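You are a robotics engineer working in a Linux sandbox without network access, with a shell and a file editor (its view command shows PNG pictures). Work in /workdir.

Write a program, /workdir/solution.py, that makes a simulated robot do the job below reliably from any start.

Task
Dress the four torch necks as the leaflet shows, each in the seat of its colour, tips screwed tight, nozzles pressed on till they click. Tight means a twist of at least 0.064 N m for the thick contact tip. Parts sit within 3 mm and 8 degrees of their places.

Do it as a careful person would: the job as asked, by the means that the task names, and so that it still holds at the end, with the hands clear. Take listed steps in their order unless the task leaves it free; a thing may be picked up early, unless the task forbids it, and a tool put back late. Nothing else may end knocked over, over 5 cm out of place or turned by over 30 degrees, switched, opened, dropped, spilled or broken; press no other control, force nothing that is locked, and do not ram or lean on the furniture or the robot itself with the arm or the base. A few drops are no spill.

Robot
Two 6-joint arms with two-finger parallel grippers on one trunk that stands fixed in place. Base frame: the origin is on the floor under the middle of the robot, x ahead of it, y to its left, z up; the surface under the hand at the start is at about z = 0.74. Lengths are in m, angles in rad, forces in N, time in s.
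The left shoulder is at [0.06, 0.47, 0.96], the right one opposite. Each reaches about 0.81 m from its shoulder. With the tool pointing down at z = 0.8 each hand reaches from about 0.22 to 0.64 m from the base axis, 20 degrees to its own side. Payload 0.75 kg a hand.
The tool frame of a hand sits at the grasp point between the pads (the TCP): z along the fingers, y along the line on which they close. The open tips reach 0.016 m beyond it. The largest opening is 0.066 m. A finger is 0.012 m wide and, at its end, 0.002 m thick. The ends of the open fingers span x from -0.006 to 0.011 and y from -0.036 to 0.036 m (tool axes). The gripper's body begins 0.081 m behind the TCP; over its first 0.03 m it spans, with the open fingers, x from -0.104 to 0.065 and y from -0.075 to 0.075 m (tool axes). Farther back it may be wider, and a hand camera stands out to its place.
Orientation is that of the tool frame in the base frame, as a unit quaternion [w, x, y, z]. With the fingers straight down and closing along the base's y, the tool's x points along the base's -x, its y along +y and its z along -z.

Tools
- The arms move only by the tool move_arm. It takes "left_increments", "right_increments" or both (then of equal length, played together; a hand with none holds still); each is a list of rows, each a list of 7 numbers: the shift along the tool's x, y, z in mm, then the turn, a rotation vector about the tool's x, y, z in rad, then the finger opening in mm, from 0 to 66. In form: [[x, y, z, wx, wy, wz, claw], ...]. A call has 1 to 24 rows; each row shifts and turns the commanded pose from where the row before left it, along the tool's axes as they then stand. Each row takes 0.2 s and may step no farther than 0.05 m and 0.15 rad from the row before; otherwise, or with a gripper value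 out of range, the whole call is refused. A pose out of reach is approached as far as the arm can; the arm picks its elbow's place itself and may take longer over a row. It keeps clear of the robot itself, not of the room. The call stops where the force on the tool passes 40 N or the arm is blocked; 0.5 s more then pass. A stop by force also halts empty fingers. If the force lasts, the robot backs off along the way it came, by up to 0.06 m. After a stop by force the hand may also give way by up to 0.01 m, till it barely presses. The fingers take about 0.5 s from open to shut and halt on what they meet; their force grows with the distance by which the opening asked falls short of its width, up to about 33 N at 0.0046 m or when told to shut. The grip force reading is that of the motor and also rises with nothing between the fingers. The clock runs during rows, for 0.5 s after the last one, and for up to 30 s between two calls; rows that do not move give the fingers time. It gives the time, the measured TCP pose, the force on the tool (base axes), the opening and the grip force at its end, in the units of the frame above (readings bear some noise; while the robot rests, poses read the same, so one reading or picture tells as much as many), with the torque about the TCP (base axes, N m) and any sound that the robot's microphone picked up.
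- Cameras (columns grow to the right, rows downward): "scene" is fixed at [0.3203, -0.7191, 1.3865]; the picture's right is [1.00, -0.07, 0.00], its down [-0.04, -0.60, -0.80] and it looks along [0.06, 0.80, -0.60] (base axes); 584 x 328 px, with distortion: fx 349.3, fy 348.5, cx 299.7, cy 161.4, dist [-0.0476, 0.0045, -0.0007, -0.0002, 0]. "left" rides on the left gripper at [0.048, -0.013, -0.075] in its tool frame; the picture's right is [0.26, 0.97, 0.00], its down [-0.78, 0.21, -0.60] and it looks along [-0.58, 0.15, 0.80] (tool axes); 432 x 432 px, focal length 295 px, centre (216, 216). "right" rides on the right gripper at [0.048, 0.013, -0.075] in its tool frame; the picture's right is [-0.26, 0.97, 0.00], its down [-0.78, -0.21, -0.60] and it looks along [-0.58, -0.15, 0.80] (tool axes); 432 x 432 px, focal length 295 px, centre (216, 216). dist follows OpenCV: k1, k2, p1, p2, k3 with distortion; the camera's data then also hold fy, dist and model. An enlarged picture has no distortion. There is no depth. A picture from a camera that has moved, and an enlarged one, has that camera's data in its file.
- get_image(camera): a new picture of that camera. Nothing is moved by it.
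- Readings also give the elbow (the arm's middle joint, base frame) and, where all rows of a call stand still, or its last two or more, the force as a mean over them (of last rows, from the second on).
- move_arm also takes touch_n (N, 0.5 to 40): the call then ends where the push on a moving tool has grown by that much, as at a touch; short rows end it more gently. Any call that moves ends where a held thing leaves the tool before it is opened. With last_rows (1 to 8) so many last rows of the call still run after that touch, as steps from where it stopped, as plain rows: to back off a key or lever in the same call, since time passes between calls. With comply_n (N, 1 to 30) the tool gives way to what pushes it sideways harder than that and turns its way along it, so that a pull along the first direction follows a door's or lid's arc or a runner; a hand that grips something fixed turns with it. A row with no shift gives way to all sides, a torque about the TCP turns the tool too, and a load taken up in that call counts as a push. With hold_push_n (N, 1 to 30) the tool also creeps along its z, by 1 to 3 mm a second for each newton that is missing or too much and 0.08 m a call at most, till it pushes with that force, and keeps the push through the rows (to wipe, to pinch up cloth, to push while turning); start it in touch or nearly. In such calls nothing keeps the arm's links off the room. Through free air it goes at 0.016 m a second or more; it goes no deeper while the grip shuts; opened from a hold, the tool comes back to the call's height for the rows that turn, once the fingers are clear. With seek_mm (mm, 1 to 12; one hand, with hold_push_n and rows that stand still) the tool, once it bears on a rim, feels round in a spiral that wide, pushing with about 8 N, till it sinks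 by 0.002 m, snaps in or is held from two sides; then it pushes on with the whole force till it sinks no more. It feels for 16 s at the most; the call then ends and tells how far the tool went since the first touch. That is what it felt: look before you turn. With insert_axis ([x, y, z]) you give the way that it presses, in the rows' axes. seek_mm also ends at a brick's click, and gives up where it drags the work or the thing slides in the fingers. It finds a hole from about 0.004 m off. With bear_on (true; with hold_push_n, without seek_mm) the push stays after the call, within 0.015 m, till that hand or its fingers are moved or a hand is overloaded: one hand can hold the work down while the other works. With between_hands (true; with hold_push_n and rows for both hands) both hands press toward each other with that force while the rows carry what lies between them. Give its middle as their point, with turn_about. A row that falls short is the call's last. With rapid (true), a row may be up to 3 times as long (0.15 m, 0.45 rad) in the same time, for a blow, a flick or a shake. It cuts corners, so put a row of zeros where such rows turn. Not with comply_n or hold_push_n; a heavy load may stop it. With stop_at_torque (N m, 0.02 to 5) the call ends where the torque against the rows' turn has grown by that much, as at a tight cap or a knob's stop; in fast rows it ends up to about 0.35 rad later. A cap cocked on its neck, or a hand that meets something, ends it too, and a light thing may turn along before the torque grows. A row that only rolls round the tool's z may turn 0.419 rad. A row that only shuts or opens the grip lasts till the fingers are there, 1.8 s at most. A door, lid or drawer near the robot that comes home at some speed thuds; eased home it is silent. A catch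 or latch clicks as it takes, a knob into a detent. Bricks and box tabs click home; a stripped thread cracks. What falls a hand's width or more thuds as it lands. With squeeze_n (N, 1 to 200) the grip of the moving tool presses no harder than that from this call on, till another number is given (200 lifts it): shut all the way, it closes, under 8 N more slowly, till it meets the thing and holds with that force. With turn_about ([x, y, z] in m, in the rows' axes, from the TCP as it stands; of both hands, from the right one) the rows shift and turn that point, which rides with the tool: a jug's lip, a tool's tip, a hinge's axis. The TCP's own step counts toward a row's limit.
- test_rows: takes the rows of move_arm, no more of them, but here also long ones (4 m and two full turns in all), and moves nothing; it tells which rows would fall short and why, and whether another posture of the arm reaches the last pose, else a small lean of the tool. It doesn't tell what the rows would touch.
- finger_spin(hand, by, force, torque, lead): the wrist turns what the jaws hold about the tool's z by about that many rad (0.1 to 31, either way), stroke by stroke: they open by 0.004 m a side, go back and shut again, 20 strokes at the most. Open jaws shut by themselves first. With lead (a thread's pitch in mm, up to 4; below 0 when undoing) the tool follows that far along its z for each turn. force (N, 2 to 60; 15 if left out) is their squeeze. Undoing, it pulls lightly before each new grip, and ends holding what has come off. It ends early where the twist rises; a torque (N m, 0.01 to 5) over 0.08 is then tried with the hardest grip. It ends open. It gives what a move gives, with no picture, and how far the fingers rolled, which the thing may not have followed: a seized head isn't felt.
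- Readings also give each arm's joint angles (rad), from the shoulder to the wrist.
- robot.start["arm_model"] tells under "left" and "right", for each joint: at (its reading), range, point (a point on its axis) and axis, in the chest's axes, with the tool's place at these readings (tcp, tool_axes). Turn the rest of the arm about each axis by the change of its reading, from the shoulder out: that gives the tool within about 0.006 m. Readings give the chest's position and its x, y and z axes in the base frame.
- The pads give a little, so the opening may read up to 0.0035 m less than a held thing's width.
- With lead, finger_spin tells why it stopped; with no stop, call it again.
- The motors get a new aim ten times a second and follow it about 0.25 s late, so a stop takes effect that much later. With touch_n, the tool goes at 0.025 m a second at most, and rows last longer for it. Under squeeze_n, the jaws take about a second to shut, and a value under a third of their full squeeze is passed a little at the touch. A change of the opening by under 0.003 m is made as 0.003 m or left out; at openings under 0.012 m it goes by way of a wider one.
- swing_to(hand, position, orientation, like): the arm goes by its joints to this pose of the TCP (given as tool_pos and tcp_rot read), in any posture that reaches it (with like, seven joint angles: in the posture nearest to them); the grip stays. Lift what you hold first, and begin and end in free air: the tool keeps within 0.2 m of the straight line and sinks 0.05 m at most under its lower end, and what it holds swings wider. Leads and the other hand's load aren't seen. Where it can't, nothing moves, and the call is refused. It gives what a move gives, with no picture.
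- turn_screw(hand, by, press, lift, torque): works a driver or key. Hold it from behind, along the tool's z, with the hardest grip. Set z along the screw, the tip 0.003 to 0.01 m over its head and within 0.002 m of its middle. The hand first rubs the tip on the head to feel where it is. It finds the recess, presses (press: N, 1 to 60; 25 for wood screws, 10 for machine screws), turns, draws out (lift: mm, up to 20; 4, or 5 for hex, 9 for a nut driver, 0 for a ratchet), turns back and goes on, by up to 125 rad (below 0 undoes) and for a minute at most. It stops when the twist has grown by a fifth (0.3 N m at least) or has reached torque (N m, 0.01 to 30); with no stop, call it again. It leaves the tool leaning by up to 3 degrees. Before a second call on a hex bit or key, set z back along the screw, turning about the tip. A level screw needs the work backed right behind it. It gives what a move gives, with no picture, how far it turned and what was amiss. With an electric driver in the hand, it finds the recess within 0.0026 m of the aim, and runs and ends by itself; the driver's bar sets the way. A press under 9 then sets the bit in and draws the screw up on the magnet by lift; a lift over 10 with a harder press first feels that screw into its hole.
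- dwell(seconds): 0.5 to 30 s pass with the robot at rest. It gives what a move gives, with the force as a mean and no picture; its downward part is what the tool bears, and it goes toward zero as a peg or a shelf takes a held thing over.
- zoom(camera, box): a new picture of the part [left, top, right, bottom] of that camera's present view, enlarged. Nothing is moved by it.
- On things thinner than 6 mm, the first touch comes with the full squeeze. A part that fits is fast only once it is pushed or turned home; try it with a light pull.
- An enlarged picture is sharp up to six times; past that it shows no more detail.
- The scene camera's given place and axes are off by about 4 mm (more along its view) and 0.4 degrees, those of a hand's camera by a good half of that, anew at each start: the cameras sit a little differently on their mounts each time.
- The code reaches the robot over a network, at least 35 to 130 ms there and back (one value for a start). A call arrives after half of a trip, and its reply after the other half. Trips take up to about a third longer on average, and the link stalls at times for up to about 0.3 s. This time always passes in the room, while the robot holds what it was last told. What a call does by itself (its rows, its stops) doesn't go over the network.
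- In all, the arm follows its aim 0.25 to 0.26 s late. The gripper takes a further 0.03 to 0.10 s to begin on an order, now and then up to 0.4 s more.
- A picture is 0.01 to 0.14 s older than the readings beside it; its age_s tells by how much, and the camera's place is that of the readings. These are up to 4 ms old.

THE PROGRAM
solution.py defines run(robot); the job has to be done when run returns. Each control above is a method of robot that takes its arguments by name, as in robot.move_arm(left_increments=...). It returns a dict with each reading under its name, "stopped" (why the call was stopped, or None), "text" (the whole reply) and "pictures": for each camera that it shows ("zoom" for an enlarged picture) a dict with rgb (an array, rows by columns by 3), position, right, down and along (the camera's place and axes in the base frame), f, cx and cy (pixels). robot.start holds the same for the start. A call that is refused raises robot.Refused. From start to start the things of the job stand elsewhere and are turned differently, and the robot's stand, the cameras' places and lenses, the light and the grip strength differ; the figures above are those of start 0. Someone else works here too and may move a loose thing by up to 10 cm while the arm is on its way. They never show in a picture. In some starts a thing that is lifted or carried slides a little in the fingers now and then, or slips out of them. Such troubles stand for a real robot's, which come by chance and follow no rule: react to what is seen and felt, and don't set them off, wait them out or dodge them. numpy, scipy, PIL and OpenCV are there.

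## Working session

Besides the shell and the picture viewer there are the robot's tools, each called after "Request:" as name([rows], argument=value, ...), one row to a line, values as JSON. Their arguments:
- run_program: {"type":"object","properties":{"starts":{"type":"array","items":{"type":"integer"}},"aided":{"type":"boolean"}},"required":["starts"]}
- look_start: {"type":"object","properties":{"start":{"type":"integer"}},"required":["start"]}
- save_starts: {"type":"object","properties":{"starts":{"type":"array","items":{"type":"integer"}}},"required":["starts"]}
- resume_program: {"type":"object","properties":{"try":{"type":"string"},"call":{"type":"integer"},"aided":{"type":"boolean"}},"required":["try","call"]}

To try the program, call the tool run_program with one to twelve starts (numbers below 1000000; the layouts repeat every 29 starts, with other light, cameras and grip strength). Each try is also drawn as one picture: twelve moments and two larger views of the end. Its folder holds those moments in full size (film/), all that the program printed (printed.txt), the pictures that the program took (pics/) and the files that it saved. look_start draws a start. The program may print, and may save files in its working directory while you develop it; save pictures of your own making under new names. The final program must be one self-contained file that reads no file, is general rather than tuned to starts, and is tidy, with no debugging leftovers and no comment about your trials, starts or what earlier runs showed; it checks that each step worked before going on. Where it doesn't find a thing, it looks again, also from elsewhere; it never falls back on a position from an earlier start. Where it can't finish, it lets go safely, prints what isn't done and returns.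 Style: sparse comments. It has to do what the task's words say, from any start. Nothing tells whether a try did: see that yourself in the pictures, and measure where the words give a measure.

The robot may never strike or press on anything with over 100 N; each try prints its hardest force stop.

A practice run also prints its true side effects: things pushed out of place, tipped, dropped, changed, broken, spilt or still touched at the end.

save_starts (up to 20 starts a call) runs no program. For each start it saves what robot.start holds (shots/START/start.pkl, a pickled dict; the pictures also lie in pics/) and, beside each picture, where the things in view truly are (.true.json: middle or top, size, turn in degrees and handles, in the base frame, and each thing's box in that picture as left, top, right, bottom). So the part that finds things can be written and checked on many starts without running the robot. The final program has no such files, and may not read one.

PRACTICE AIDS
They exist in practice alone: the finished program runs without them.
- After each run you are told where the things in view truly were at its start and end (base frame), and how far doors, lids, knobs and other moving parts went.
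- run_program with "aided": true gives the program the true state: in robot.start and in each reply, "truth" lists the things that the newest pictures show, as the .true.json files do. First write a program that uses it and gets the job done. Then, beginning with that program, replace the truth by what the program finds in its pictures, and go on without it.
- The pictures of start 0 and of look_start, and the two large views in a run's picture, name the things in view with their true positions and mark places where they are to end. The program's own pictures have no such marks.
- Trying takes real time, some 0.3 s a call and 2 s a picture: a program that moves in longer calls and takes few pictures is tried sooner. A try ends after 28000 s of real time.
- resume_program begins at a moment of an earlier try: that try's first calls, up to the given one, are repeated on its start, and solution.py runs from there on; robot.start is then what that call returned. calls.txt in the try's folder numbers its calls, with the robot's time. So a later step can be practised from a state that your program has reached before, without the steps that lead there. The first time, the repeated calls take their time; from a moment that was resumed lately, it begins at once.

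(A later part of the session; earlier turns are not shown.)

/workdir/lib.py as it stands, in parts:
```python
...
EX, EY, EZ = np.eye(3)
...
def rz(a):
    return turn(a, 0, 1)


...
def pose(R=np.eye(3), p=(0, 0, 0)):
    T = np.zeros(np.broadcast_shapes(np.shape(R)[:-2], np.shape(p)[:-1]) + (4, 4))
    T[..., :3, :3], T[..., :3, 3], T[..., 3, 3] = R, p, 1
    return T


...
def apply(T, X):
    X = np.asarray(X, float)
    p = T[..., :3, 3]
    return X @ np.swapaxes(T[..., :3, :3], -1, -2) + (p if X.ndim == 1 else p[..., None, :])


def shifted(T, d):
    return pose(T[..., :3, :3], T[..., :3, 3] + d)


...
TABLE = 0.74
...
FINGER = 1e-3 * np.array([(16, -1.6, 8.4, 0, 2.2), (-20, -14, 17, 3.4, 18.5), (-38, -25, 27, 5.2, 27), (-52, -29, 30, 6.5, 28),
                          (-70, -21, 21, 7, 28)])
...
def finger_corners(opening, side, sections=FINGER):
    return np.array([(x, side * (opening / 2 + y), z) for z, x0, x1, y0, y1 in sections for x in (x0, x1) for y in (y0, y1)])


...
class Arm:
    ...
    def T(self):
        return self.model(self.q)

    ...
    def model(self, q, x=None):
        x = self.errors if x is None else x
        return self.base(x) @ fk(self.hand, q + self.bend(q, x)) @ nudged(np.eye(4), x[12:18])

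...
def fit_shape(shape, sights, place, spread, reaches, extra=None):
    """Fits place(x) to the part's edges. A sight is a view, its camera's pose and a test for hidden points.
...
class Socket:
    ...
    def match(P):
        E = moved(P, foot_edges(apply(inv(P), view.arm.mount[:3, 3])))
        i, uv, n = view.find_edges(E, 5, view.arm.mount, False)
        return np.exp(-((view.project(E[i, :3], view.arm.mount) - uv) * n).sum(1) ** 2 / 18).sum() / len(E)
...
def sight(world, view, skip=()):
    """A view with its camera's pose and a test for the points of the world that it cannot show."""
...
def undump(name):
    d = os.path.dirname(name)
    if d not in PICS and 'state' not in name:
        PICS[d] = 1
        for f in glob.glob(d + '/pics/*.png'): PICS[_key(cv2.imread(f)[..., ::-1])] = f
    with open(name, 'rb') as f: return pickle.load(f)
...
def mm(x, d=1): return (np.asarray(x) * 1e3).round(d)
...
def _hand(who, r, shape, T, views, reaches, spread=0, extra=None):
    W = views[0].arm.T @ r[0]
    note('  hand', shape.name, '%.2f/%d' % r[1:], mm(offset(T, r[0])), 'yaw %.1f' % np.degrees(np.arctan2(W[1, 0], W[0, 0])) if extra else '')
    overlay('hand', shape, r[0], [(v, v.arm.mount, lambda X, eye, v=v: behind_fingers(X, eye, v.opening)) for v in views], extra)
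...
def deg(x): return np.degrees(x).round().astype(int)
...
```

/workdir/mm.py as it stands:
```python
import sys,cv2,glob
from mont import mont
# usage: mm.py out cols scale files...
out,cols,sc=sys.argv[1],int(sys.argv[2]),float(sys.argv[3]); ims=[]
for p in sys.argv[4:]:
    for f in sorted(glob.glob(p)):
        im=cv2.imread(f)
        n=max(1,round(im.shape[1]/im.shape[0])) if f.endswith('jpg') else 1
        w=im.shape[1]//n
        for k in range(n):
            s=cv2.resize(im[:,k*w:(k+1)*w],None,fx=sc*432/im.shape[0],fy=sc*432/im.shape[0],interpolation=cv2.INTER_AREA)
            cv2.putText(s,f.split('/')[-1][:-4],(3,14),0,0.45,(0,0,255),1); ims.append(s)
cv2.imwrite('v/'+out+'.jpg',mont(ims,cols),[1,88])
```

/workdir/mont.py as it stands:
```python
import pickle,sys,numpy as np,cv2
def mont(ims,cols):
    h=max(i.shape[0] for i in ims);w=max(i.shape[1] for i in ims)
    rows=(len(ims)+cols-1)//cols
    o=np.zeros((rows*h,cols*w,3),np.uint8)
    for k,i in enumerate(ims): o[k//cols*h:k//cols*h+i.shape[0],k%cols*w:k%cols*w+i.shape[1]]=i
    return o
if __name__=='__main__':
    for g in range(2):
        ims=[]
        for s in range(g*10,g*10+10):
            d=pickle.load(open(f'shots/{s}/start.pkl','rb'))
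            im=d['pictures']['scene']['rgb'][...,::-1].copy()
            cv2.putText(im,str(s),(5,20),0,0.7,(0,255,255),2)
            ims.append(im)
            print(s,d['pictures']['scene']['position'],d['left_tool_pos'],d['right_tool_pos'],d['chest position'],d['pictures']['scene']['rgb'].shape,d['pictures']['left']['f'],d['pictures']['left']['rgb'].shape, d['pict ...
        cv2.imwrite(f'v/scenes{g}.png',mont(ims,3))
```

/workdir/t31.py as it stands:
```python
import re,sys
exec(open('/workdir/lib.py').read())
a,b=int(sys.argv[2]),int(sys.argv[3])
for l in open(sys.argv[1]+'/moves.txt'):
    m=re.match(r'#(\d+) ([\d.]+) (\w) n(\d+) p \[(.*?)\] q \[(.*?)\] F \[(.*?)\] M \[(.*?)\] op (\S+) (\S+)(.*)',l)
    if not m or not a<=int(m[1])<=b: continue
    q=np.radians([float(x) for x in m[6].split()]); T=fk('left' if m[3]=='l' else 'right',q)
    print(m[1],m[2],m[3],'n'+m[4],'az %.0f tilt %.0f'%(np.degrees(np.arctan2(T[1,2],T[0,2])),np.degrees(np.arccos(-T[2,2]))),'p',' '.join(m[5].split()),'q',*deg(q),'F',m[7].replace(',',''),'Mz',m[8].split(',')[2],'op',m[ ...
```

View /workdir/v/a.jpg

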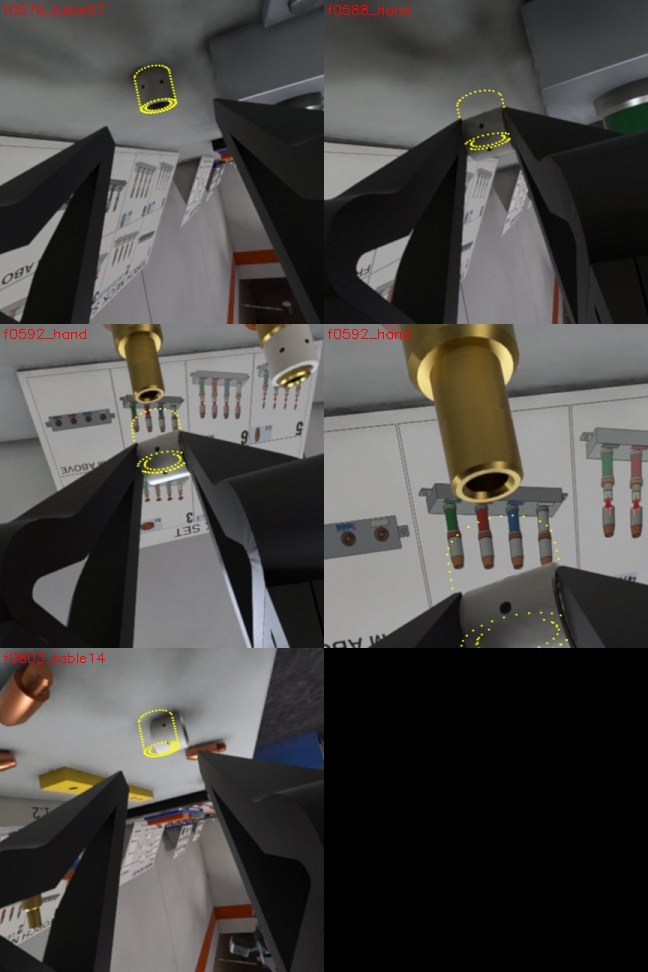

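```bash
cd /workdir && t(){ awk -F'[# ]' -v a=$2 -v b=$3 '$2>=a && $2<=b' runs/038_start$1/notes.txt | grep -E "TAKE|table|width" | cut -c1-120; python t31.py runs/038_start$1 $4 $3 | cut -c1-135; echo; }; t 5 349 362 353; t 5 405 420 411; t 12 436 451 442; t 13 1090 1105 1096
```

```text
#349 494 TAKE ring [-228.  -17.  745.] right cost 0.0 tilt 30 az 70 op 37 skew 0.0 q [71 48 80 -2 24  0]
#352 502   table ring 0.93/165 [-0.  -0.7  0. ]
#362 511   width 0.0
353 503.4 r n2 az 69 tilt 27 p -230.5 -46.7 796. q 71 40 87 -2 25 0 F -2.5 -5.9 2.2 Mz  0.06 op 0.0449 0.0  : 200 
354 504.4 r n3 az 69 tilt 29 p -228.1 -29.3 777.4 q 71 45 83 -2 24 0 F -1.7 -6.3 2.8 Mz  0.03 op 0.0449 0.1   
355 505.2 r n2 az 69 tilt 29 p -228.1 -28.9 777.4 q 71 45 83 -2 24 0 F -2.2 -6.8 1.3 Mz  0.04 op 0.0449 0.1   
356 506.0 r n2 az 69 tilt 29 p -228.1 -28.6 777.3 q 71 45 83 -2 24 0 F -0.7 -4.9 2.8 Mz  0.05 op 0.0449 0.1   
357 506.7 r n2 az 69 tilt 29 p -228.1 -28.4 777.2 q 71 45 83 -2 24 0 F -0.5 -6.7 3.0 Mz  0.09 op 0.0449 0.0   
358 507.5 r n2 az 69 tilt 29 p -228.1 -28.3 777.2 q 71 45 83 -2 24 0 F -2.0 -5.7 2.4 Mz  0.06 op 0.0449 0.0   
359 508.2 r n2 az 69 tilt 29 p -228.1 -28.1 777.3 q 71 45 83 -2 24 0 F -1.2 -6.0 2.0 Mz  0.11 op 0.0449 0.1   
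360 509.0 r n2 az 69 tilt 29 p -228.1 -28. 777.4 q 71 45 83 -2 24 0 F -0.3 -6.0 3.0 Mz  0.0 op 0.0449 0.0   
361 509.8 r n2 az 69 tilt 29 p -228.1 -27.9 777.4 q 71 45 83 -2 24 0 F -1.0 -5.7 2.2 Mz  0.09 op 0.0449 0.0   
362 511.0 r n2 az 69 tilt 29 p -227.9 -27.8 777.4 q 71 45 83 -2 24 1 F -0.6 -4.0 3.0 Mz  0.08 op 0.0 18.8  : 200 

#407 572 TAKE ring [-229.  -18.  745.] right cost 0.0 tilt 30 az 70 op 37 skew 0.0 q [72 48 80 -2 23  0]
#410 580   table ring 0.98/164 [ 0.2 -0.6  0. ]
#420 589   width 0.0
411 581.4 r n2 az 69 tilt 27 p -231.6 -47.8 793.1 q 71 40 88 -2 25 0 F -2.2 -5.4 1.8 Mz  0.02 op 0.0449 0.0  : 200 
412 582.6 r n3 az 70 tilt 29 p -229.1 -24.8 776.5 q 71 45 82 -1 24 0 F -3.4 -7.2 3.2 Mz  0.05 op 0.0449 0.0   
413 583.4 r n2 az 70 tilt 29 p -229. -24.6 776.6 q 71 45 82 -1 24 0 F -2.0 -6.8 2.6 Mz  0.0 op 0.0449 0.1   
414 584.1 r n2 az 70 tilt 29 p -229.1 -24.4 776.6 q 71 45 82 -1 24 0 F -1.8 -6.1 2.3 Mz  0.02 op 0.0449 0.0   
415 585.1 r n2 az 70 tilt 29 p -229. -24.2 776.7 q 71 45 82 -1 24 0 F -2.0 -5.1 1.7 Mz  0.02 op 0.0449 0.0   
416 585.9 r n2 az 70 tilt 29 p -229. -24.1 776.7 q 71 45 82 -1 24 0 F -1.6 -5.7 2.5 Mz  -0.02 op 0.0449 0.0   
417 586.6 r n2 az 70 tilt 29 p -229.1 -24. 776.8 q 71 45 82 -1 24 0 F -1.5 -5.2 2.4 Mz  -0.02 op 0.0449 0.0   
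418 587.4 r n2 az 70 tilt 29 p -229.1 -23.8 776.8 q 71 46 82 -1 24 0 F -1.3 -5.5 1.8 Mz  -0.01 op 0.0449 0.0   
419 588.2 r n2 az 70 tilt 29 p -229.1 -23.7 776.8 q 71 46 82 -1 24 0 F -2.1 -4.6 1.9 Mz  0.0 op 0.0449 0.0   
420 589.4 r n2 az 71 tilt 29 p -229.8 -23.3 776.9 q 71 46 82 0 24 -1 F -1.9 -3.9 2.3 Mz  -0.02 op 0.0 17.9  : 200 

#438 648 TAKE ring [-235. -162.  745.] right cost 0.0 tilt 50 az 50 op 37 skew 0.0 q [ 58  32 140   6 -41  -4]
#441 658   table ring 0.56/142 [-0.2 -1.8 -0. ]
#451 667   width 0.0
442 659.0 r n2 az 51 tilt 50 p -241.5 -191.8 796.3 q 56 22 146 6 -38 -4 F 0.0 0.0 0.5 Mz  -0.06 op 0.0446 0.0  : 200 
443 659.8 r n3 az 51 tilt 50 p -241.5 -191.9 796.2 q 56 22 146 6 -38 -4 F -0.4 0.1 0.8 Mz  -0.07 op 0.0446 0.2   
444 660.6 r n2 az 52 tilt 50 p -241.5 -192. 796.1 q 56 22 146 6 -38 -4 F -0.1 0.3 0.0 Mz  -0.09 op 0.0446 0.1   
445 661.4 r n2 az 52 tilt 50 p -241.6 -192.1 796. q 56 22 146 6 -38 -4 F 0.0 0.9 0.3 Mz  -0.04 op 0.0446 0.1   
446 662.2 r n2 az 51 tilt 49 p -241.6 -192.1 796. q 56 22 146 6 -38 -4 F -0.1 0.4 0.8 Mz  -0.08 op 0.0446 0.1   
447 663.0 r n4 az 51 tilt 50 p -241.7 -192.2 795.9 q 56 22 146 6 -38 -4 F 0.5 1.1 0.7 Mz  -0.06 op 0.0446 0.0   
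448 663.8 r n3 az 51 tilt 50 p -241.7 -192.3 795.8 q 56 22 146 6 -38 -4 F 0.0 0.6 1.1 Mz  -0.07 op 0.0446 0.1   
449 664.6 r n3 az 51 tilt 50 p -241.7 -192.3 795.8 q 56 22 146 6 -38 -4 F -0.8 1.2 1.3 Mz  -0.04 op 0.0446 0.0   
450 665.3 r n3 az 51 tilt 50 p -241.7 -192.4 795.7 q 56 22 146 6 -38 -4 F 0.5 0.2 0.8 Mz  -0.01 op 0.0446 0.1   
451 666.7 r n2 az 51 tilt 50 p -240.8 -192.9 796.4 q 56 22 146 6 -38 -4 F 1.1 0.2 0.5 Mz  0.03 op 0.0 25.8  : 200 

#1093 1850 TAKE tip [-50.  78. 746.] left cost 2.1 tilt 49 az 20 op 30 skew -0.7 q [ -57   56   74   60   60 -117]
#1099 1868   table tip 0.75/97 [ 0.5  1.3 -7.1]
#1105 1874   width 12.5
1096 1862.3 r n24 az -49 tilt 14 p -205.7 -525.1 1052.3 q 0 -25 117 -10 78 9 F 3.1 0.5 2.0 Mz  -0.05 op 0.0257 0.1   
1097 1863.5 r n3 az 18 tilt 1 p -248. -488.2 1053. q 0 -27 118 0 89 0 F 2.6 -1.6 1.9 Mz  -0.05 op 0.0257 0.0   
1098 1867.7 l n18 az 26 tilt 49 p -90.3 61.8 775.7 q -60 52 76 57 64 -116 F -2.1 3.7 2.4 Mz  0.05 op 0.0498 0.1   
1100 1868.9 l n2 az 26 tilt 49 p -90.2 61.6 775.7 q -60 52 76 58 63 -117 F -2.8 5.5 2.0 Mz  -0.01 op 0.0377 0.0  : 200 
1101 1870.0 l n3 az 25 tilt 50 p -63.2 75.4 766.4 q -57 54 76 60 60 -118 F -3.5 3.3 2.1 Mz  0.09 op 0.0377 0.0   
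1102 1871.0 l n2 az 24 tilt 50 p -67.3 69.2 767.1 q -58 54 76 60 60 -118 F -1.5 3.0 0.0 Mz  0.01 op 0.0377 0.0   
1103 1872.0 l n2 az 24 tilt 50 p -66.2 70.5 767.4 q -58 54 76 60 60 -118 F 0.2 -0.1 -0.4 Mz  -0.08 op 0.0377 0.1   
1104 1872.9 l n2 az 24 tilt 50 p -56.7 74. 757.9 q -57 55 74 61 60 -117 F -3.9 4.6 3.7 Mz  0.05 op 0.0377 0.2   
1105 1874.1 l n2 az 24 tilt 50 p -61.5 71.7 758.3 q -57 55 74 61 60 -118 F -10.7 8.9 7.9 Mz  0.11 op 0.0125 26.9  : 200 
```

```bash
cd /workdir && cat runs/038_*/notes.txt | grep "  hand " | awk '{split($5,a,"/"); k=$4; b=int(a[1]*10); c[k" "b]++} END{for(x in c) print x, c[x]}' | sort | awk '{s[$1]=s[$1]" "$2":"$3} END{for(k in s) print k, s[k]}'; for d in runs/038_*; do grep "  hand " $d/notes.txt | awk -v d=$d '{split($5,a,"/"); if (a[1]<0.4) printf "%s:%s:%s ", $1,substr($4,1,2),$5} END{print d}' | cut -c1-400; done
```

```text
diffuser  1:5 2:18 3:1 4:6 5:12 6:36 7:22 8:2
tip  10:1 2:3 3:10 5:3 6:4 7:14 8:32 9:33
ring  10:3 7:1 8:10 9:73
neck  3:1 4:7 5:2 6:2 7:11 8:70 9:103
nozzle  3:2 4:5 5:11 6:22 7:25 8:18 9:2
#588:di:0.11/126 #592:di:0.15/268 #600:di:0.24/302 #612:di:0.29/334 #625:di:0.22/294 #638:di:0.19/330 #651:di:0.17/316 #659:di:0.24/169 #663:di:0.22/268 #671:di:0.20/326 #681:di:0.24/340 #690:di:0.24/306 #703:di:0.25/306 #716:di:0.25/332 #723:di:0.24/120 #727:di:0.24/270 #737:di:0.24/284 #747:di:0.24/276 #755:di:0.26/280 #767:di:0.23/280 #780:di:0.20/246 #792:di:0.17/133 #793:di:0.23/137 runs/038_
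#170:no:0.36/192 runs/038_start1
#681:di:0.37/185 runs/038_start12
runs/038_start13
#731:ti:0.31/74 #735:ti:0.35/142 #745:ti:0.32/131 #748:ti:0.21/135 #755:ti:0.31/131 #758:ti:0.34/134 #766:ti:0.31/134 #769:ti:0.32/141 #779:ti:0.30/130 #782:ti:0.26/144 #793:ti:0.34/130 #796:ti:0.27/141 #807:ti:0.35/137 #1499:no:0.36/205 runs/038_start16
#294:ne:0.33/703 runs/038_start4
runs/038_start5
runs/038_start7
```

```bash
cd /workdir && awk -F'[# ]' '$2>=715 && $2<=835' runs/038_start16/notes.txt | cut -c1-120 | awk 'NR<=12 || $1>"#805"'; python t31.py runs/038_start16 722 731 | cut -c1-135; python mm.py a 2 0.75 runs/038_start16/f07[12]?_table*.jpg runs/038_start16/f0731_hand.jpg runs/038_start16/f0735_hand.jpg runs/038_start16/f0758_hand.jpg
```

```text
#715 1053 TAKE tip [-180.   56.  746.] left cost 0.0 tilt 10 az 57 op 19 skew 0.0 q [-62  36  99  12  47  53]
#719 1064   table tip 0.64/99 [-0.6  0.1 23.6]
#730 1076   width 10.8
#731 1076   hand tip 0.31/74 [-0.2  1.9  0.7 -6.  59.1 41. ] 
#731 1076 PUT tip the white seat left az 325 q [-36  23 132   0 -58  -1]
#735 1082   hand tip 0.35/142 [  -1.1    2.3    4.8   -5.8 -122.2   24.1] 
#735 1082   locate target 0.95/210 [0.2 0.4 0.6]
#743 1091   sink [ 2.4 -1.7  3.8] F [-3.0, 1.6, 8.6] op 0.0108
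#745 1091   hand tip 0.32/131 [ 0.8  2.1  2.  -9.6 18.9 57.7] 
#745 1091   locate target 0.47/215 [-1.1  0.5  0. ]
#748 1092   hand tip 0.21/135 [ -0.3   1.9   1.6  -8.2 -64.5  39.3] 
#748 1092   locate target 0.89/196 [0.2 0.6 1. ]
#807 1136   hand tip 0.35/137 [  0.3   2.5   4.1 -12.4 -34.3  63.9] 
#807 1136   locate target 0.84/235 [ 0.7 -0.6  0.9]
#808 1137 !! SETBACK the tip does not go onto the white seat < put next_part persist work run
#808 1137 RECOVER
#809 1137   hand tip 0.81/81 [  1.6  -0.2   3.   14.5 -13.4 -66.1] 
#809 1137 PUT tip the white seat left az 320 q [-33  20 133  10 -53  -5]
#813 1139   hand tip 0.88/146 [  0.1  -0.2  -0.3   1.7 -13.8  -7.5] 
#813 1139   locate target 0.80/391 [ 0.7 -0.2  0.9]
#819 1146   sink [ 0.1  0.3 -3.1] F [-0.8, -0.4, 1.8] op 0.0108
#819 1146   letgo [  0. 108. 877.] err [0.7 0.1 6.3] op 0.0108 clicks 0
#823 1148   locate target 0.84/268 [ 1.  -0.3  0.4]
#823 1148   confirm tip 0.91/192 proud 5.48 home False
#823 1148 SCREW the white seat
#826 1152   locate target 0.84/371 [0.8 2.5 0.1]
#826 1152   confirm tip 0.88/192 proud 5.5 home False
722 1067.8 l n2 az 47 tilt 9 p -185.2 48.6 772.3 q -62 35 98 11 51 53 F -0.6 2.6 0.9 Mz  -0.03 op 0.0267 0.0   
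723 1068.7 l n2 az 47 tilt 9 p -184.4 46. 769.7 q -63 36 97 11 51 53 F -1.8 4.4 2.3 Mz  -0.08 op 0.0267 0.0   
724 1069.7 l n2 az 48 tilt 9 p -185.8 48.1 771.4 q -63 35 98 11 51 53 F 3.7 -5.5 -2.9 Mz  -0.03 op 0.0267 0.1   
725 1070.7 l n2 az 41 tilt 9 p -184.6 49.2 759.9 q -63 36 99 12 48 52 F -2.4 1.0 9.5 Mz  -0.13 op 0.0267 0.0   
726 1071.6 l n2 az 41 tilt 9 p -184.4 49.1 760. q -63 36 99 12 48 52 F -3.8 5.7 6.0 Mz  -0.04 op 0.0262 0.1   
727 1072.6 l n2 az 43 tilt 9 p -184.2 48.8 760.1 q -63 36 98 12 48 52 F -4.8 5.7 9.3 Mz  -0.04 op 0.0259 0.1   
728 1073.5 l n2 az 43 tilt 9 p -184.2 48.8 760. q -63 36 98 12 48 52 F -3.6 3.0 13.0 Mz  -0.02 op 0.0259 0.1   
729 1074.7 l n2 az 42 tilt 9 p -182.3 47.5 759.9 q -62 37 98 12 48 52 F -2.2 1.7 12.1 Mz  -0.06 op 0.0108 32.8  : 200 
730 1075.9 l n3 az 46 tilt 9 p -185. 51.7 789.5 q -62 32 99 11 52 53 F 1.1 -3.3 -2.6 Mz  0.02 op 0.0108 33.6   
```

View /workdir/v/a.jpg

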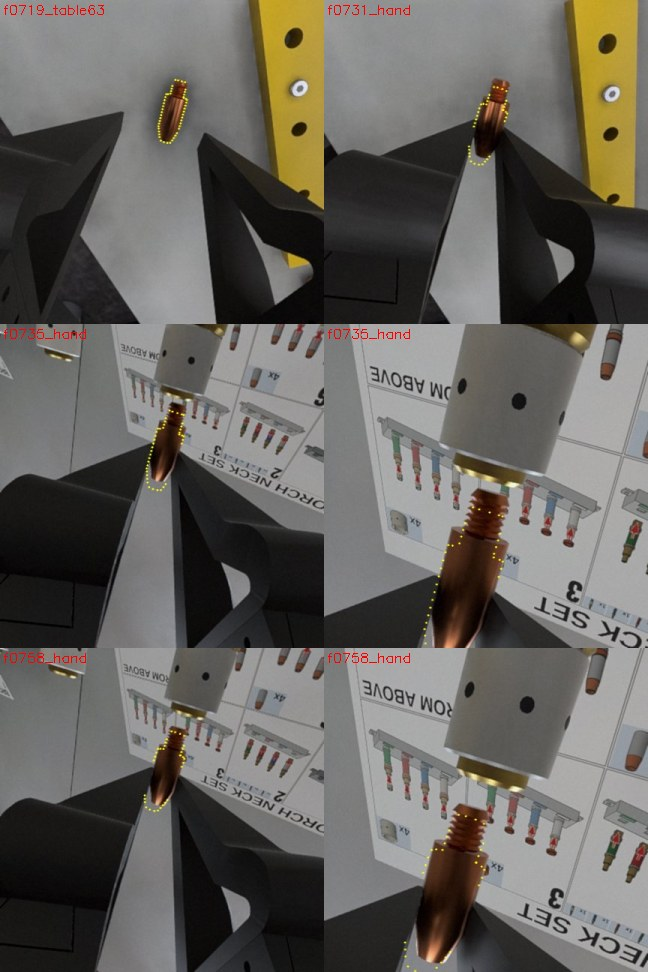

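```bash
cd /workdir && for d in runs/038_*; do echo -n "${d#runs/038_}: "; awk '/TAKE tip/{h=$0; sub(/.*\] /,"",h); arm=substr(h,1,1); n=0; on=1} /  hand tip/&&on{gsub(/[][]/," "); x+=$6; z+=$8; n++; if(n==2){printf "%s(%.1f,%.1f) ",arm,x,z; x=0;z=0;on=0}}' $d/notes.txt; echo; done; for s in 16 12; do grep -E "sight|mount" runs/038_start$s/notes.txt | awk '/mount/{printf "\n%s ", $4} /sight/{gsub(/[][]/," "); printf "%s/%s ", $6,$7}' | cut -c1-250; done
```

```text
start0: r(-1.0,1.9) l(-0.8,2.1) r(-0.4,1.4) l(0.2,3.1) 
start1: l(-0.2,3.1) l(-0.1,-0.5) r(1.5,1.3) r(0.5,1.5) 
start12: r(-1.9,4.8) 
start13: l(-0.6,-1.0) l(1.6,4.8) r(-0.7,-0.2) l(-1.4,4.5) 
start16: r(0.9,2.3) l(-1.3,5.5) r(-1.5,2.6) r(-2.1,-0.8) 
start4: r(-0.7,-0.5) r(-0.2,3.5) r(-0.8,0.7) l(-1.2,3.1) 
start5: l(0.3,1.2) r(0.3,-1.4) r(0.5,-0.3) l(-0.2,0.4) 
start7: l(-0.4,1.9) r(0.6,-1.5) l(-0.5,-0.8) l(0.4,0.5) 

right 31./86.5 4.6/13.7 1.2/4.8 0.4/4.5 1.6/6.6 1.2/7.6 0.5/1.3 1.2/5.7 0.8/1.6 0.8/2.5 1./2.9 0.1/3.6 
right 
left 13./42.8 3.6/4.9 3.2/7.3 2.2/5. 2.2/2.4 3.8/6.3 1.3/4.8 0.8/3.1 0.7/3.5 0.7/1.2 0.9/5.3 1.3/3.7 
left 

right 18.9/37.3 6.7/9.3 3.4/1.7 1.2/5.3 1.9/8.3 1.9/4.2 1.9/4.6 3.4/4.7 1.5/1.5 0.6/2.4 1.3/5.3 0.6/1.5 
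right 
left 3.4/38.8 1.9/3.9 0.3/3.3 1./4.5 0.7/4.3 1./2.4 1.8/3.5 1.2/5.2 0.7/3.1 0.5/0.8 0.8/2.2 0.8/3.7 
left 
```

```bash
cd /workdir && cat > t56.py <<'E'
exec(open('off.py').read())
import re
for d in sorted(glob.glob('runs/038_*')):
    j=undump(sorted(glob.glob(d+'/state*.pkl'))[-1]); M={}
    for l in open(d+'/moves.txt'):
        m=re.match(r'#(\d+) ([\d.]+) (\w) n(\d+) p \[(.*?)\] q \[(.*?)\] F \[(.*?)\] M \[(.*?)\] op (\S+) (\S+)(.*)',l)
        if m: M[int(m[1])]=m
    N=open(d+'/notes.txt').read().splitlines(); out=[]
    for i,l in enumerate(N):
        if 'TAKE tip' in l:
            w=next(x for x in N[i:] if ' width' in x); k=int(w[1:].split()[0])
            g=next((n for n in range(k,k-4,-1) if n in M and 'squeeze' in M[n][11]),None)
            if g is None or g-1 not in M: continue
            m=M[g-1]; a=j.arms[m[3]=='r']; T=a.model(np.radians([float(x) for x in m[6].split()])); T[:3,3]=np.array(m[5].split(),float)/1e3
            low=apply(T,[p for s in (-1,1) for p in finger_corners(0.02,s,FINGER[:1])])[:,2].min()-TABLE
            fs=[f for f in sorted(glob.glob(d+'/f*_hand.pkl')) if int(f[-13:-9])>k][:2]
            P=undump(fs[-1])[1]; c=apply(P,0.019*EZ)
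            out.append('%s t%d low %.1f Fz %s x%.0f z%.1f'%(m[3],deg(np.arccos(-T[2,2])),low*1e3,m[7].split(',')[2],c[0]*1e3,c[2]*1e3))
    print(d[9:],' | '.join(out))
E
python t56.py
```

```text
start0 r t38 low 2.0 Fz  1.7 x24 z50.8 | r t5 low 1.9 Fz  1.7 x3 z13.9 | l t5 low 1.9 Fz  -0.1 x2 z14.3 | r t5 low 1.0 Fz  1.7 x3 z13.7 | l t11 low 1.7 Fz  1.6 x3 z13.3 | l t5 low 1.6 Fz  1.6 x3 z13.9
start1 l t6 low 2.2 Fz  -2.5 x3 z14.8 | l t5 low 1.5 Fz  1.2 x3 z12.0 | r t10 low 1.4 Fz  -3.5 x4 z14.5 | l t28 low 1.1 Fz  0.5 x4 z13.1 | r t5 low 1.5 Fz  1.1 x4 z14.3
start12 r t5 low 5.8 Fz  23.6 x1 z16.9
start13 l t5 low 1.1 Fz  2.7 x2 z11.4 | l t5 low 3.1 Fz  1.0 x5 z16.0 | r t5 low 1.6 Fz  1.7 x2 z12.5 | l t49 low 1.1 Fz  3.7 x2 z15.3 | l t16 low 0.6 Fz  5.1 x2 z15.3 | l t10 low 1.2 Fz  -2.8 x2 z17.2
start16 l t28 low 3.3 Fz  4.9 x26 z36.0 | r t5 low 2.4 Fz  -2.0 x4 z14.3 | l t10 low 4.0 Fz  13.0 x2 z14.9 | r t35 low 1.1 Fz  2.5 x2 z16.0 | r t36 low 1.7 Fz  2.5 x1 z13.0
start4 r t22 low 1.9 Fz  1.8 x6 z11.2 | r t11 low 2.0 Fz  1.5 x21 z49.1 | r t5 low 1.6 Fz  2.6 x2 z12.2 | r t10 low 2.3 Fz  -3.5 x3 z15.4 | r t10 low 1.6 Fz  -2.4 x2 z13.0 | l t10 low 0.7 Fz  1.5 x2 z15.3
start5 r t33 low 2.0 Fz  2.2 x6 z16.9 | l t22 low 2.2 Fz  1.5 x27 z35.6 | l t5 low 1.5 Fz  1.5 x2 z12.5 | r t5 low 1.3 Fz  -0.9 x3 z10.7 | r t10 low 1.0 Fz  -3.1 x3 z12.7 | l t10 low 1.8 Fz  2.1 x3 z13.5
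start7 l t5 low 1.9 Fz  0.4 x3 z13.9 | r t5 low 1.0 Fz  1.3 x4 z11.4 | l t20 low 1.4 Fz  2.2 x3 z13.0 | l t5 low 0.6 Fz  -3.3 x3 z12.5
```

```bash
cd /workdir && grep -A3 "TAKE tip" runs/038_start12/notes.txt | cut -c1-120; k=$(grep -A3 "TAKE tip" runs/038_start12/notes.txt | grep width | sed 's/#\([0-9]*\).*/\1/'); python t31.py runs/038_start12 $((k-11)) $k | cut -c1-135; ls runs/038_start12/f07[2-4]*.jpg; python mm.py a 2 1.0 runs/038_start12/f07[23]?_table*.jpg runs/038_start12/f07[34]?_hand.jpg
```

```text
#711 981 TAKE tip [ -99. -310.  746.] right cost 0.0 tilt 5 az 147 op 19 skew 0.0 q [  26   34  104    4   45 -129]
#713 984   table tip 0.84/99 [-0.   0.2 -1.5]
#724 996   width 10.8
#725 996   hand tip 0.86/78 [-2.  -2.8  4.8 -0.6  2.7 -6.9] 
714 985.3 r n2 az 164 tilt 4 p -103. -307.8 799.9 q 26 29 104 4 51 -128 F 3.1 2.4 -3.1 Mz  -0.08 op 0.0266 0.1  : 200 
715 986.5 r n3 az 169 tilt 5 p -102.2 -308.2 769.8 q 26 33 104 4 47 -128 F -4.9 -1.6 1.8 Mz  0.06 op 0.0266 0.2   
716 987.4 r n2 az 163 tilt 4 p -100. -307.3 773.8 q 26 32 104 4 47 -128 F 4.5 2.4 -2.7 Mz  0.07 op 0.0266 0.1   
717 988.4 r n2 az 167 tilt 5 p -102. -308.2 770.9 q 26 33 104 4 47 -128 F 1.7 0.4 2.0 Mz  -0.02 op 0.0266 0.1   
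718 989.4 r n2 az 170 tilt 5 p -103.1 -309.1 770.6 q 26 33 104 4 48 -128 F 0.5 1.5 -3.4 Mz  0.03 op 0.0266 0.1   
719 990.4 r n2 az 162 tilt 4 p -99.6 -307.7 762.8 q 26 34 104 4 46 -128 F -4.5 -3.0 9.3 Mz  0.0 op 0.0274 1.4   
720 991.4 r n2 az 162 tilt 4 p -99.5 -307.7 762.7 q 26 34 104 4 46 -128 F -4.3 -3.9 12.9 Mz  -0.03 op 0.0274 2.0   
721 992.3 r n2 az 168 tilt 4 p -99.4 -307.7 762.5 q 26 34 103 4 46 -128 F -6.0 -3.7 17.2 Mz  -0.16 op 0.0274 1.5   
722 993.3 r n2 az 169 tilt 4 p -99.2 -307.6 762.5 q 26 34 103 4 46 -128 F -8.5 -7.2 23.6 Mz  -0.15 op 0.0274 1.4   
723 994.5 r n2 az 169 tilt 4 p -98.8 -306.9 762.4 q 26 34 103 4 46 -128 F -7.5 -6.7 22.5 Mz  -0.09 op 0.0108 32.4  : 200 
724 995.7 r n3 az 173 tilt 5 p -102.4 -305.7 790.1 q 26 30 103 3 51 -128 F 5.4 2.2 -3.4 Mz  0.03 op 0.0108 33.4   
runs/038_start12/f0725_hand.jpg
runs/038_start12/f0730_hand.jpg
runs/038_start12/f0730_locate.jpg
runs/038_start12/f0742_confirm.jpg
runs/038_start12/f0742_locate.jpg
runs/038_start12/f0745_confirm.jpg
runs/038_start12/f0745_locate.jpg
```

View /workdir/v/a.jpg

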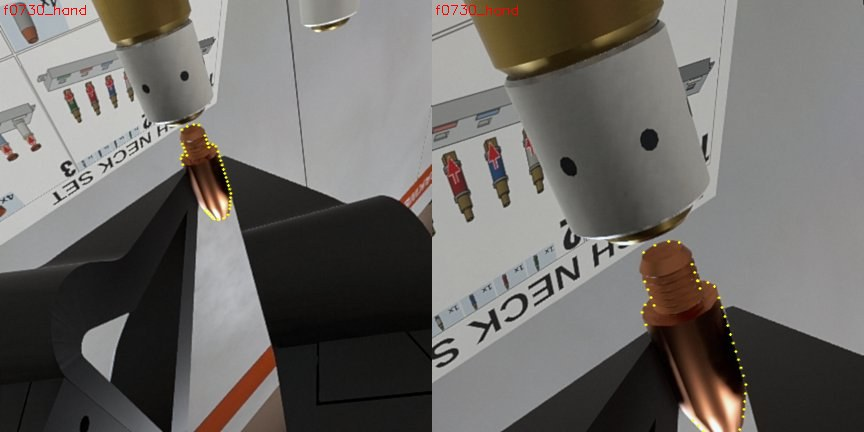

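```bash
cd /workdir && cat > t57.py <<'E'
exec(open('off.py').read())
for d in ('runs/038_start12','runs/038_start16','runs/038_start5','runs/038_start13'):
    out=[]
    for f in sorted(glob.glob(d+'/f*_table*.pkl')):
        shape,T,views,w=undump(f)
        if int(f.split('table')[1][:-4])<60: continue
        th=[t for t in w.things if t.shape is shape and np.linalg.norm(t.middle-apply(T,shape.length/2*EZ))<0.03]
        s=[sight(w,v,th) for v in views]; eye=views[0].T[:3,3]; mid=apply(T,shape.length/2*EZ); ray=(mid-eye)/abs((mid-eye)[2])
        def place(x,d0): return pose(rz(x[3]),mid+(x[0],x[1],0)-(d0+x[2])*ray)@shifted(T,-mid)
        r=max((fit_shape(shape,s,lambda x:place(x,d0),[.002,.002,.006,.05],(1.5,1,0.6,0.5)) for d0 in (-.005,0,.005)),key=lambda f:f[1])
        out.append('%s %s%s(%d,%d) %.1f'%(f.split('/f')[1][:4],views[0].hand[0],shape.name[0],*mm(mid[:2],0),1e3*(apply(r[0],shape.length/2*EZ)-mid)[2]))
    print(d,' | '.join(out))
E
python t57.py
```

```text
runs/038_start12 0081 rn(-62,-98) -0.2 | 0108 ln(-212,88) -2.1 | 0110 ld(70,64) -1.3 | 0324 lr(-158,42) -1.2 | 0371 rr(-101,-167) -1.1 | 0411 lr(-194,179) -1.6 | 0504 rr(-235,-163) -1.5 | 0583 rd(-215,8) -2.0 | 0617 ld(-227,-39) -2.7 | 0647 ld(-111,137) -1.4 | 0674 rd(61,-179) 0.9 | 0705 rt(-99,-310) -2.1 | 0707 rt(59,-300) -0.1 | 0709 rt(-22,-161) -2.4 | 0711 rt(-170,-198) -1.0 | 0713 rt(-99,-309) -2.4
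runs/038_start16 0099 rn(84,-85) -0.6 | 0127 lt(100,27) 0.2 | 0129 lt(102,28) -2.4 | 0156 rt(-215,-109) -2.1 | 0159 lt(-66,-69) -2.6 | 0293 lr(76,180) -0.4 | 0336 lr(-102,132) -1.6 | 0367 rr(-190,-182) -1.3 | 0397 lr(-86,188) -0.9 | 0464 rd(4,-269) -0.5 | 0558 rd(-88,-289) 1.0 | 0584 rt(79,-216) -0.8 | 0587 lt(-180,56) -2.9 | 0590 rt(-215,-110) -2.8 | 0719 lt(-181,56) -3.4 | 0938 rt(-65,-69) -1.7 | 1175 rt(79,-217) -1.6 | 1383 rn(92,-289) 0.8 | 1573 ln(142,146) 1.0 | 1612 rn(269,-323) 0.1 | 1673 rn(246,-319) 1.2 | 1699 rn(154,-330) 1.2 | 1721 rn(-226,-88) -0.4 | 1724 ln(-226,-88) -1.2
runs/038_start5 0073 ln(-62,45) -0.0 | 0098 rn(-213,-213) -1.0 | 0101 ln(84,-100) 1.1 | 0125 rn(-113,-153) 0.1 | 0127 rt(113,-217) -0.4 | 0129 rt(115,-218) 0.2 | 0152 rt(-153,-209) -0.4 | 0155 lt(-1,200) 0.2 | 0157 lt(0,199) -3.2 | 0171 lt(-173,8) -1.7 | 0326 lr(-185,-140) -1.3 | 0352 rr(-228,-18) -1.4 | 0380 lr(-86,169) -0.9 | 0410 rr(-228,-18) -1.4 | 0489 lr(-245,73) -2.0 | 0539 lr(-228,-17) -1.7 | 0567 ld(-60,-64) 0.1 | 0596 ld(-171,89) -2.3 | 0620 ld(99,73) 0.4 | 0645 ld(101,31) 0.6 | 0672 lt(105,208) -0.7 | 0675 rt(24,-311) -0.1 | 0678 lt(-173,8) -2.6 | 0813 rt(23,-312) -0.2 | 0977 rt(-152,-209) -3.1 | 1169 lt(105,209) -3.7 | 1301 rn(-158,-287) 0.1 | 1339 ln(-214,-213) -1.3 | 1376 ln(-113,-153) -0.9
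runs/038_start13 0080 lr(97,62) 0.2 | 0102 lr(-175,69) -1.2 | 0105 rn(-50,-86) -0.7 | 0155 rn(-159,-271) -0.2 | 0159 ld(88,-17) 0.0 | 0181 ld(-197,169) -1.5 | 0359 rr(-173,-59) -1.6 | 0393 lr(-175,69) -1.7 | 0421 lr(-115,170) -1.6 | 0445 lr(-160,363) -1.4 | 0476 rd(10,-236) 0.4 | 0531 rd(82,-252) 0.1 | 0606 rt(-164,-175) -0.1 | 0609 lt(-206,122) -1.4 | 0611 lt(-50,78) -3.4 | 0614 rt(-225,-30) -2.6 | 0617 lt(-206,122) -3.7 | 0955 rt(-163,-175) -2.3 | 1099 lt(-49,79) -1.2 | 1129 lt(-52,79) -0.4 | 1131 lt(-53,79) -4.4 | 1156 lt(-213,88) -4.2 | 1389 rn(-82,-155) 0.2 | 1421 rn(-158,-272) -0.1 | 1486 ln(-64,-14) -0.7 | 1506 ln(-216,90) -1.7 | 1509 ln(-215,92) -1.5 | 1573 rn(-64,-77) 0.1
```

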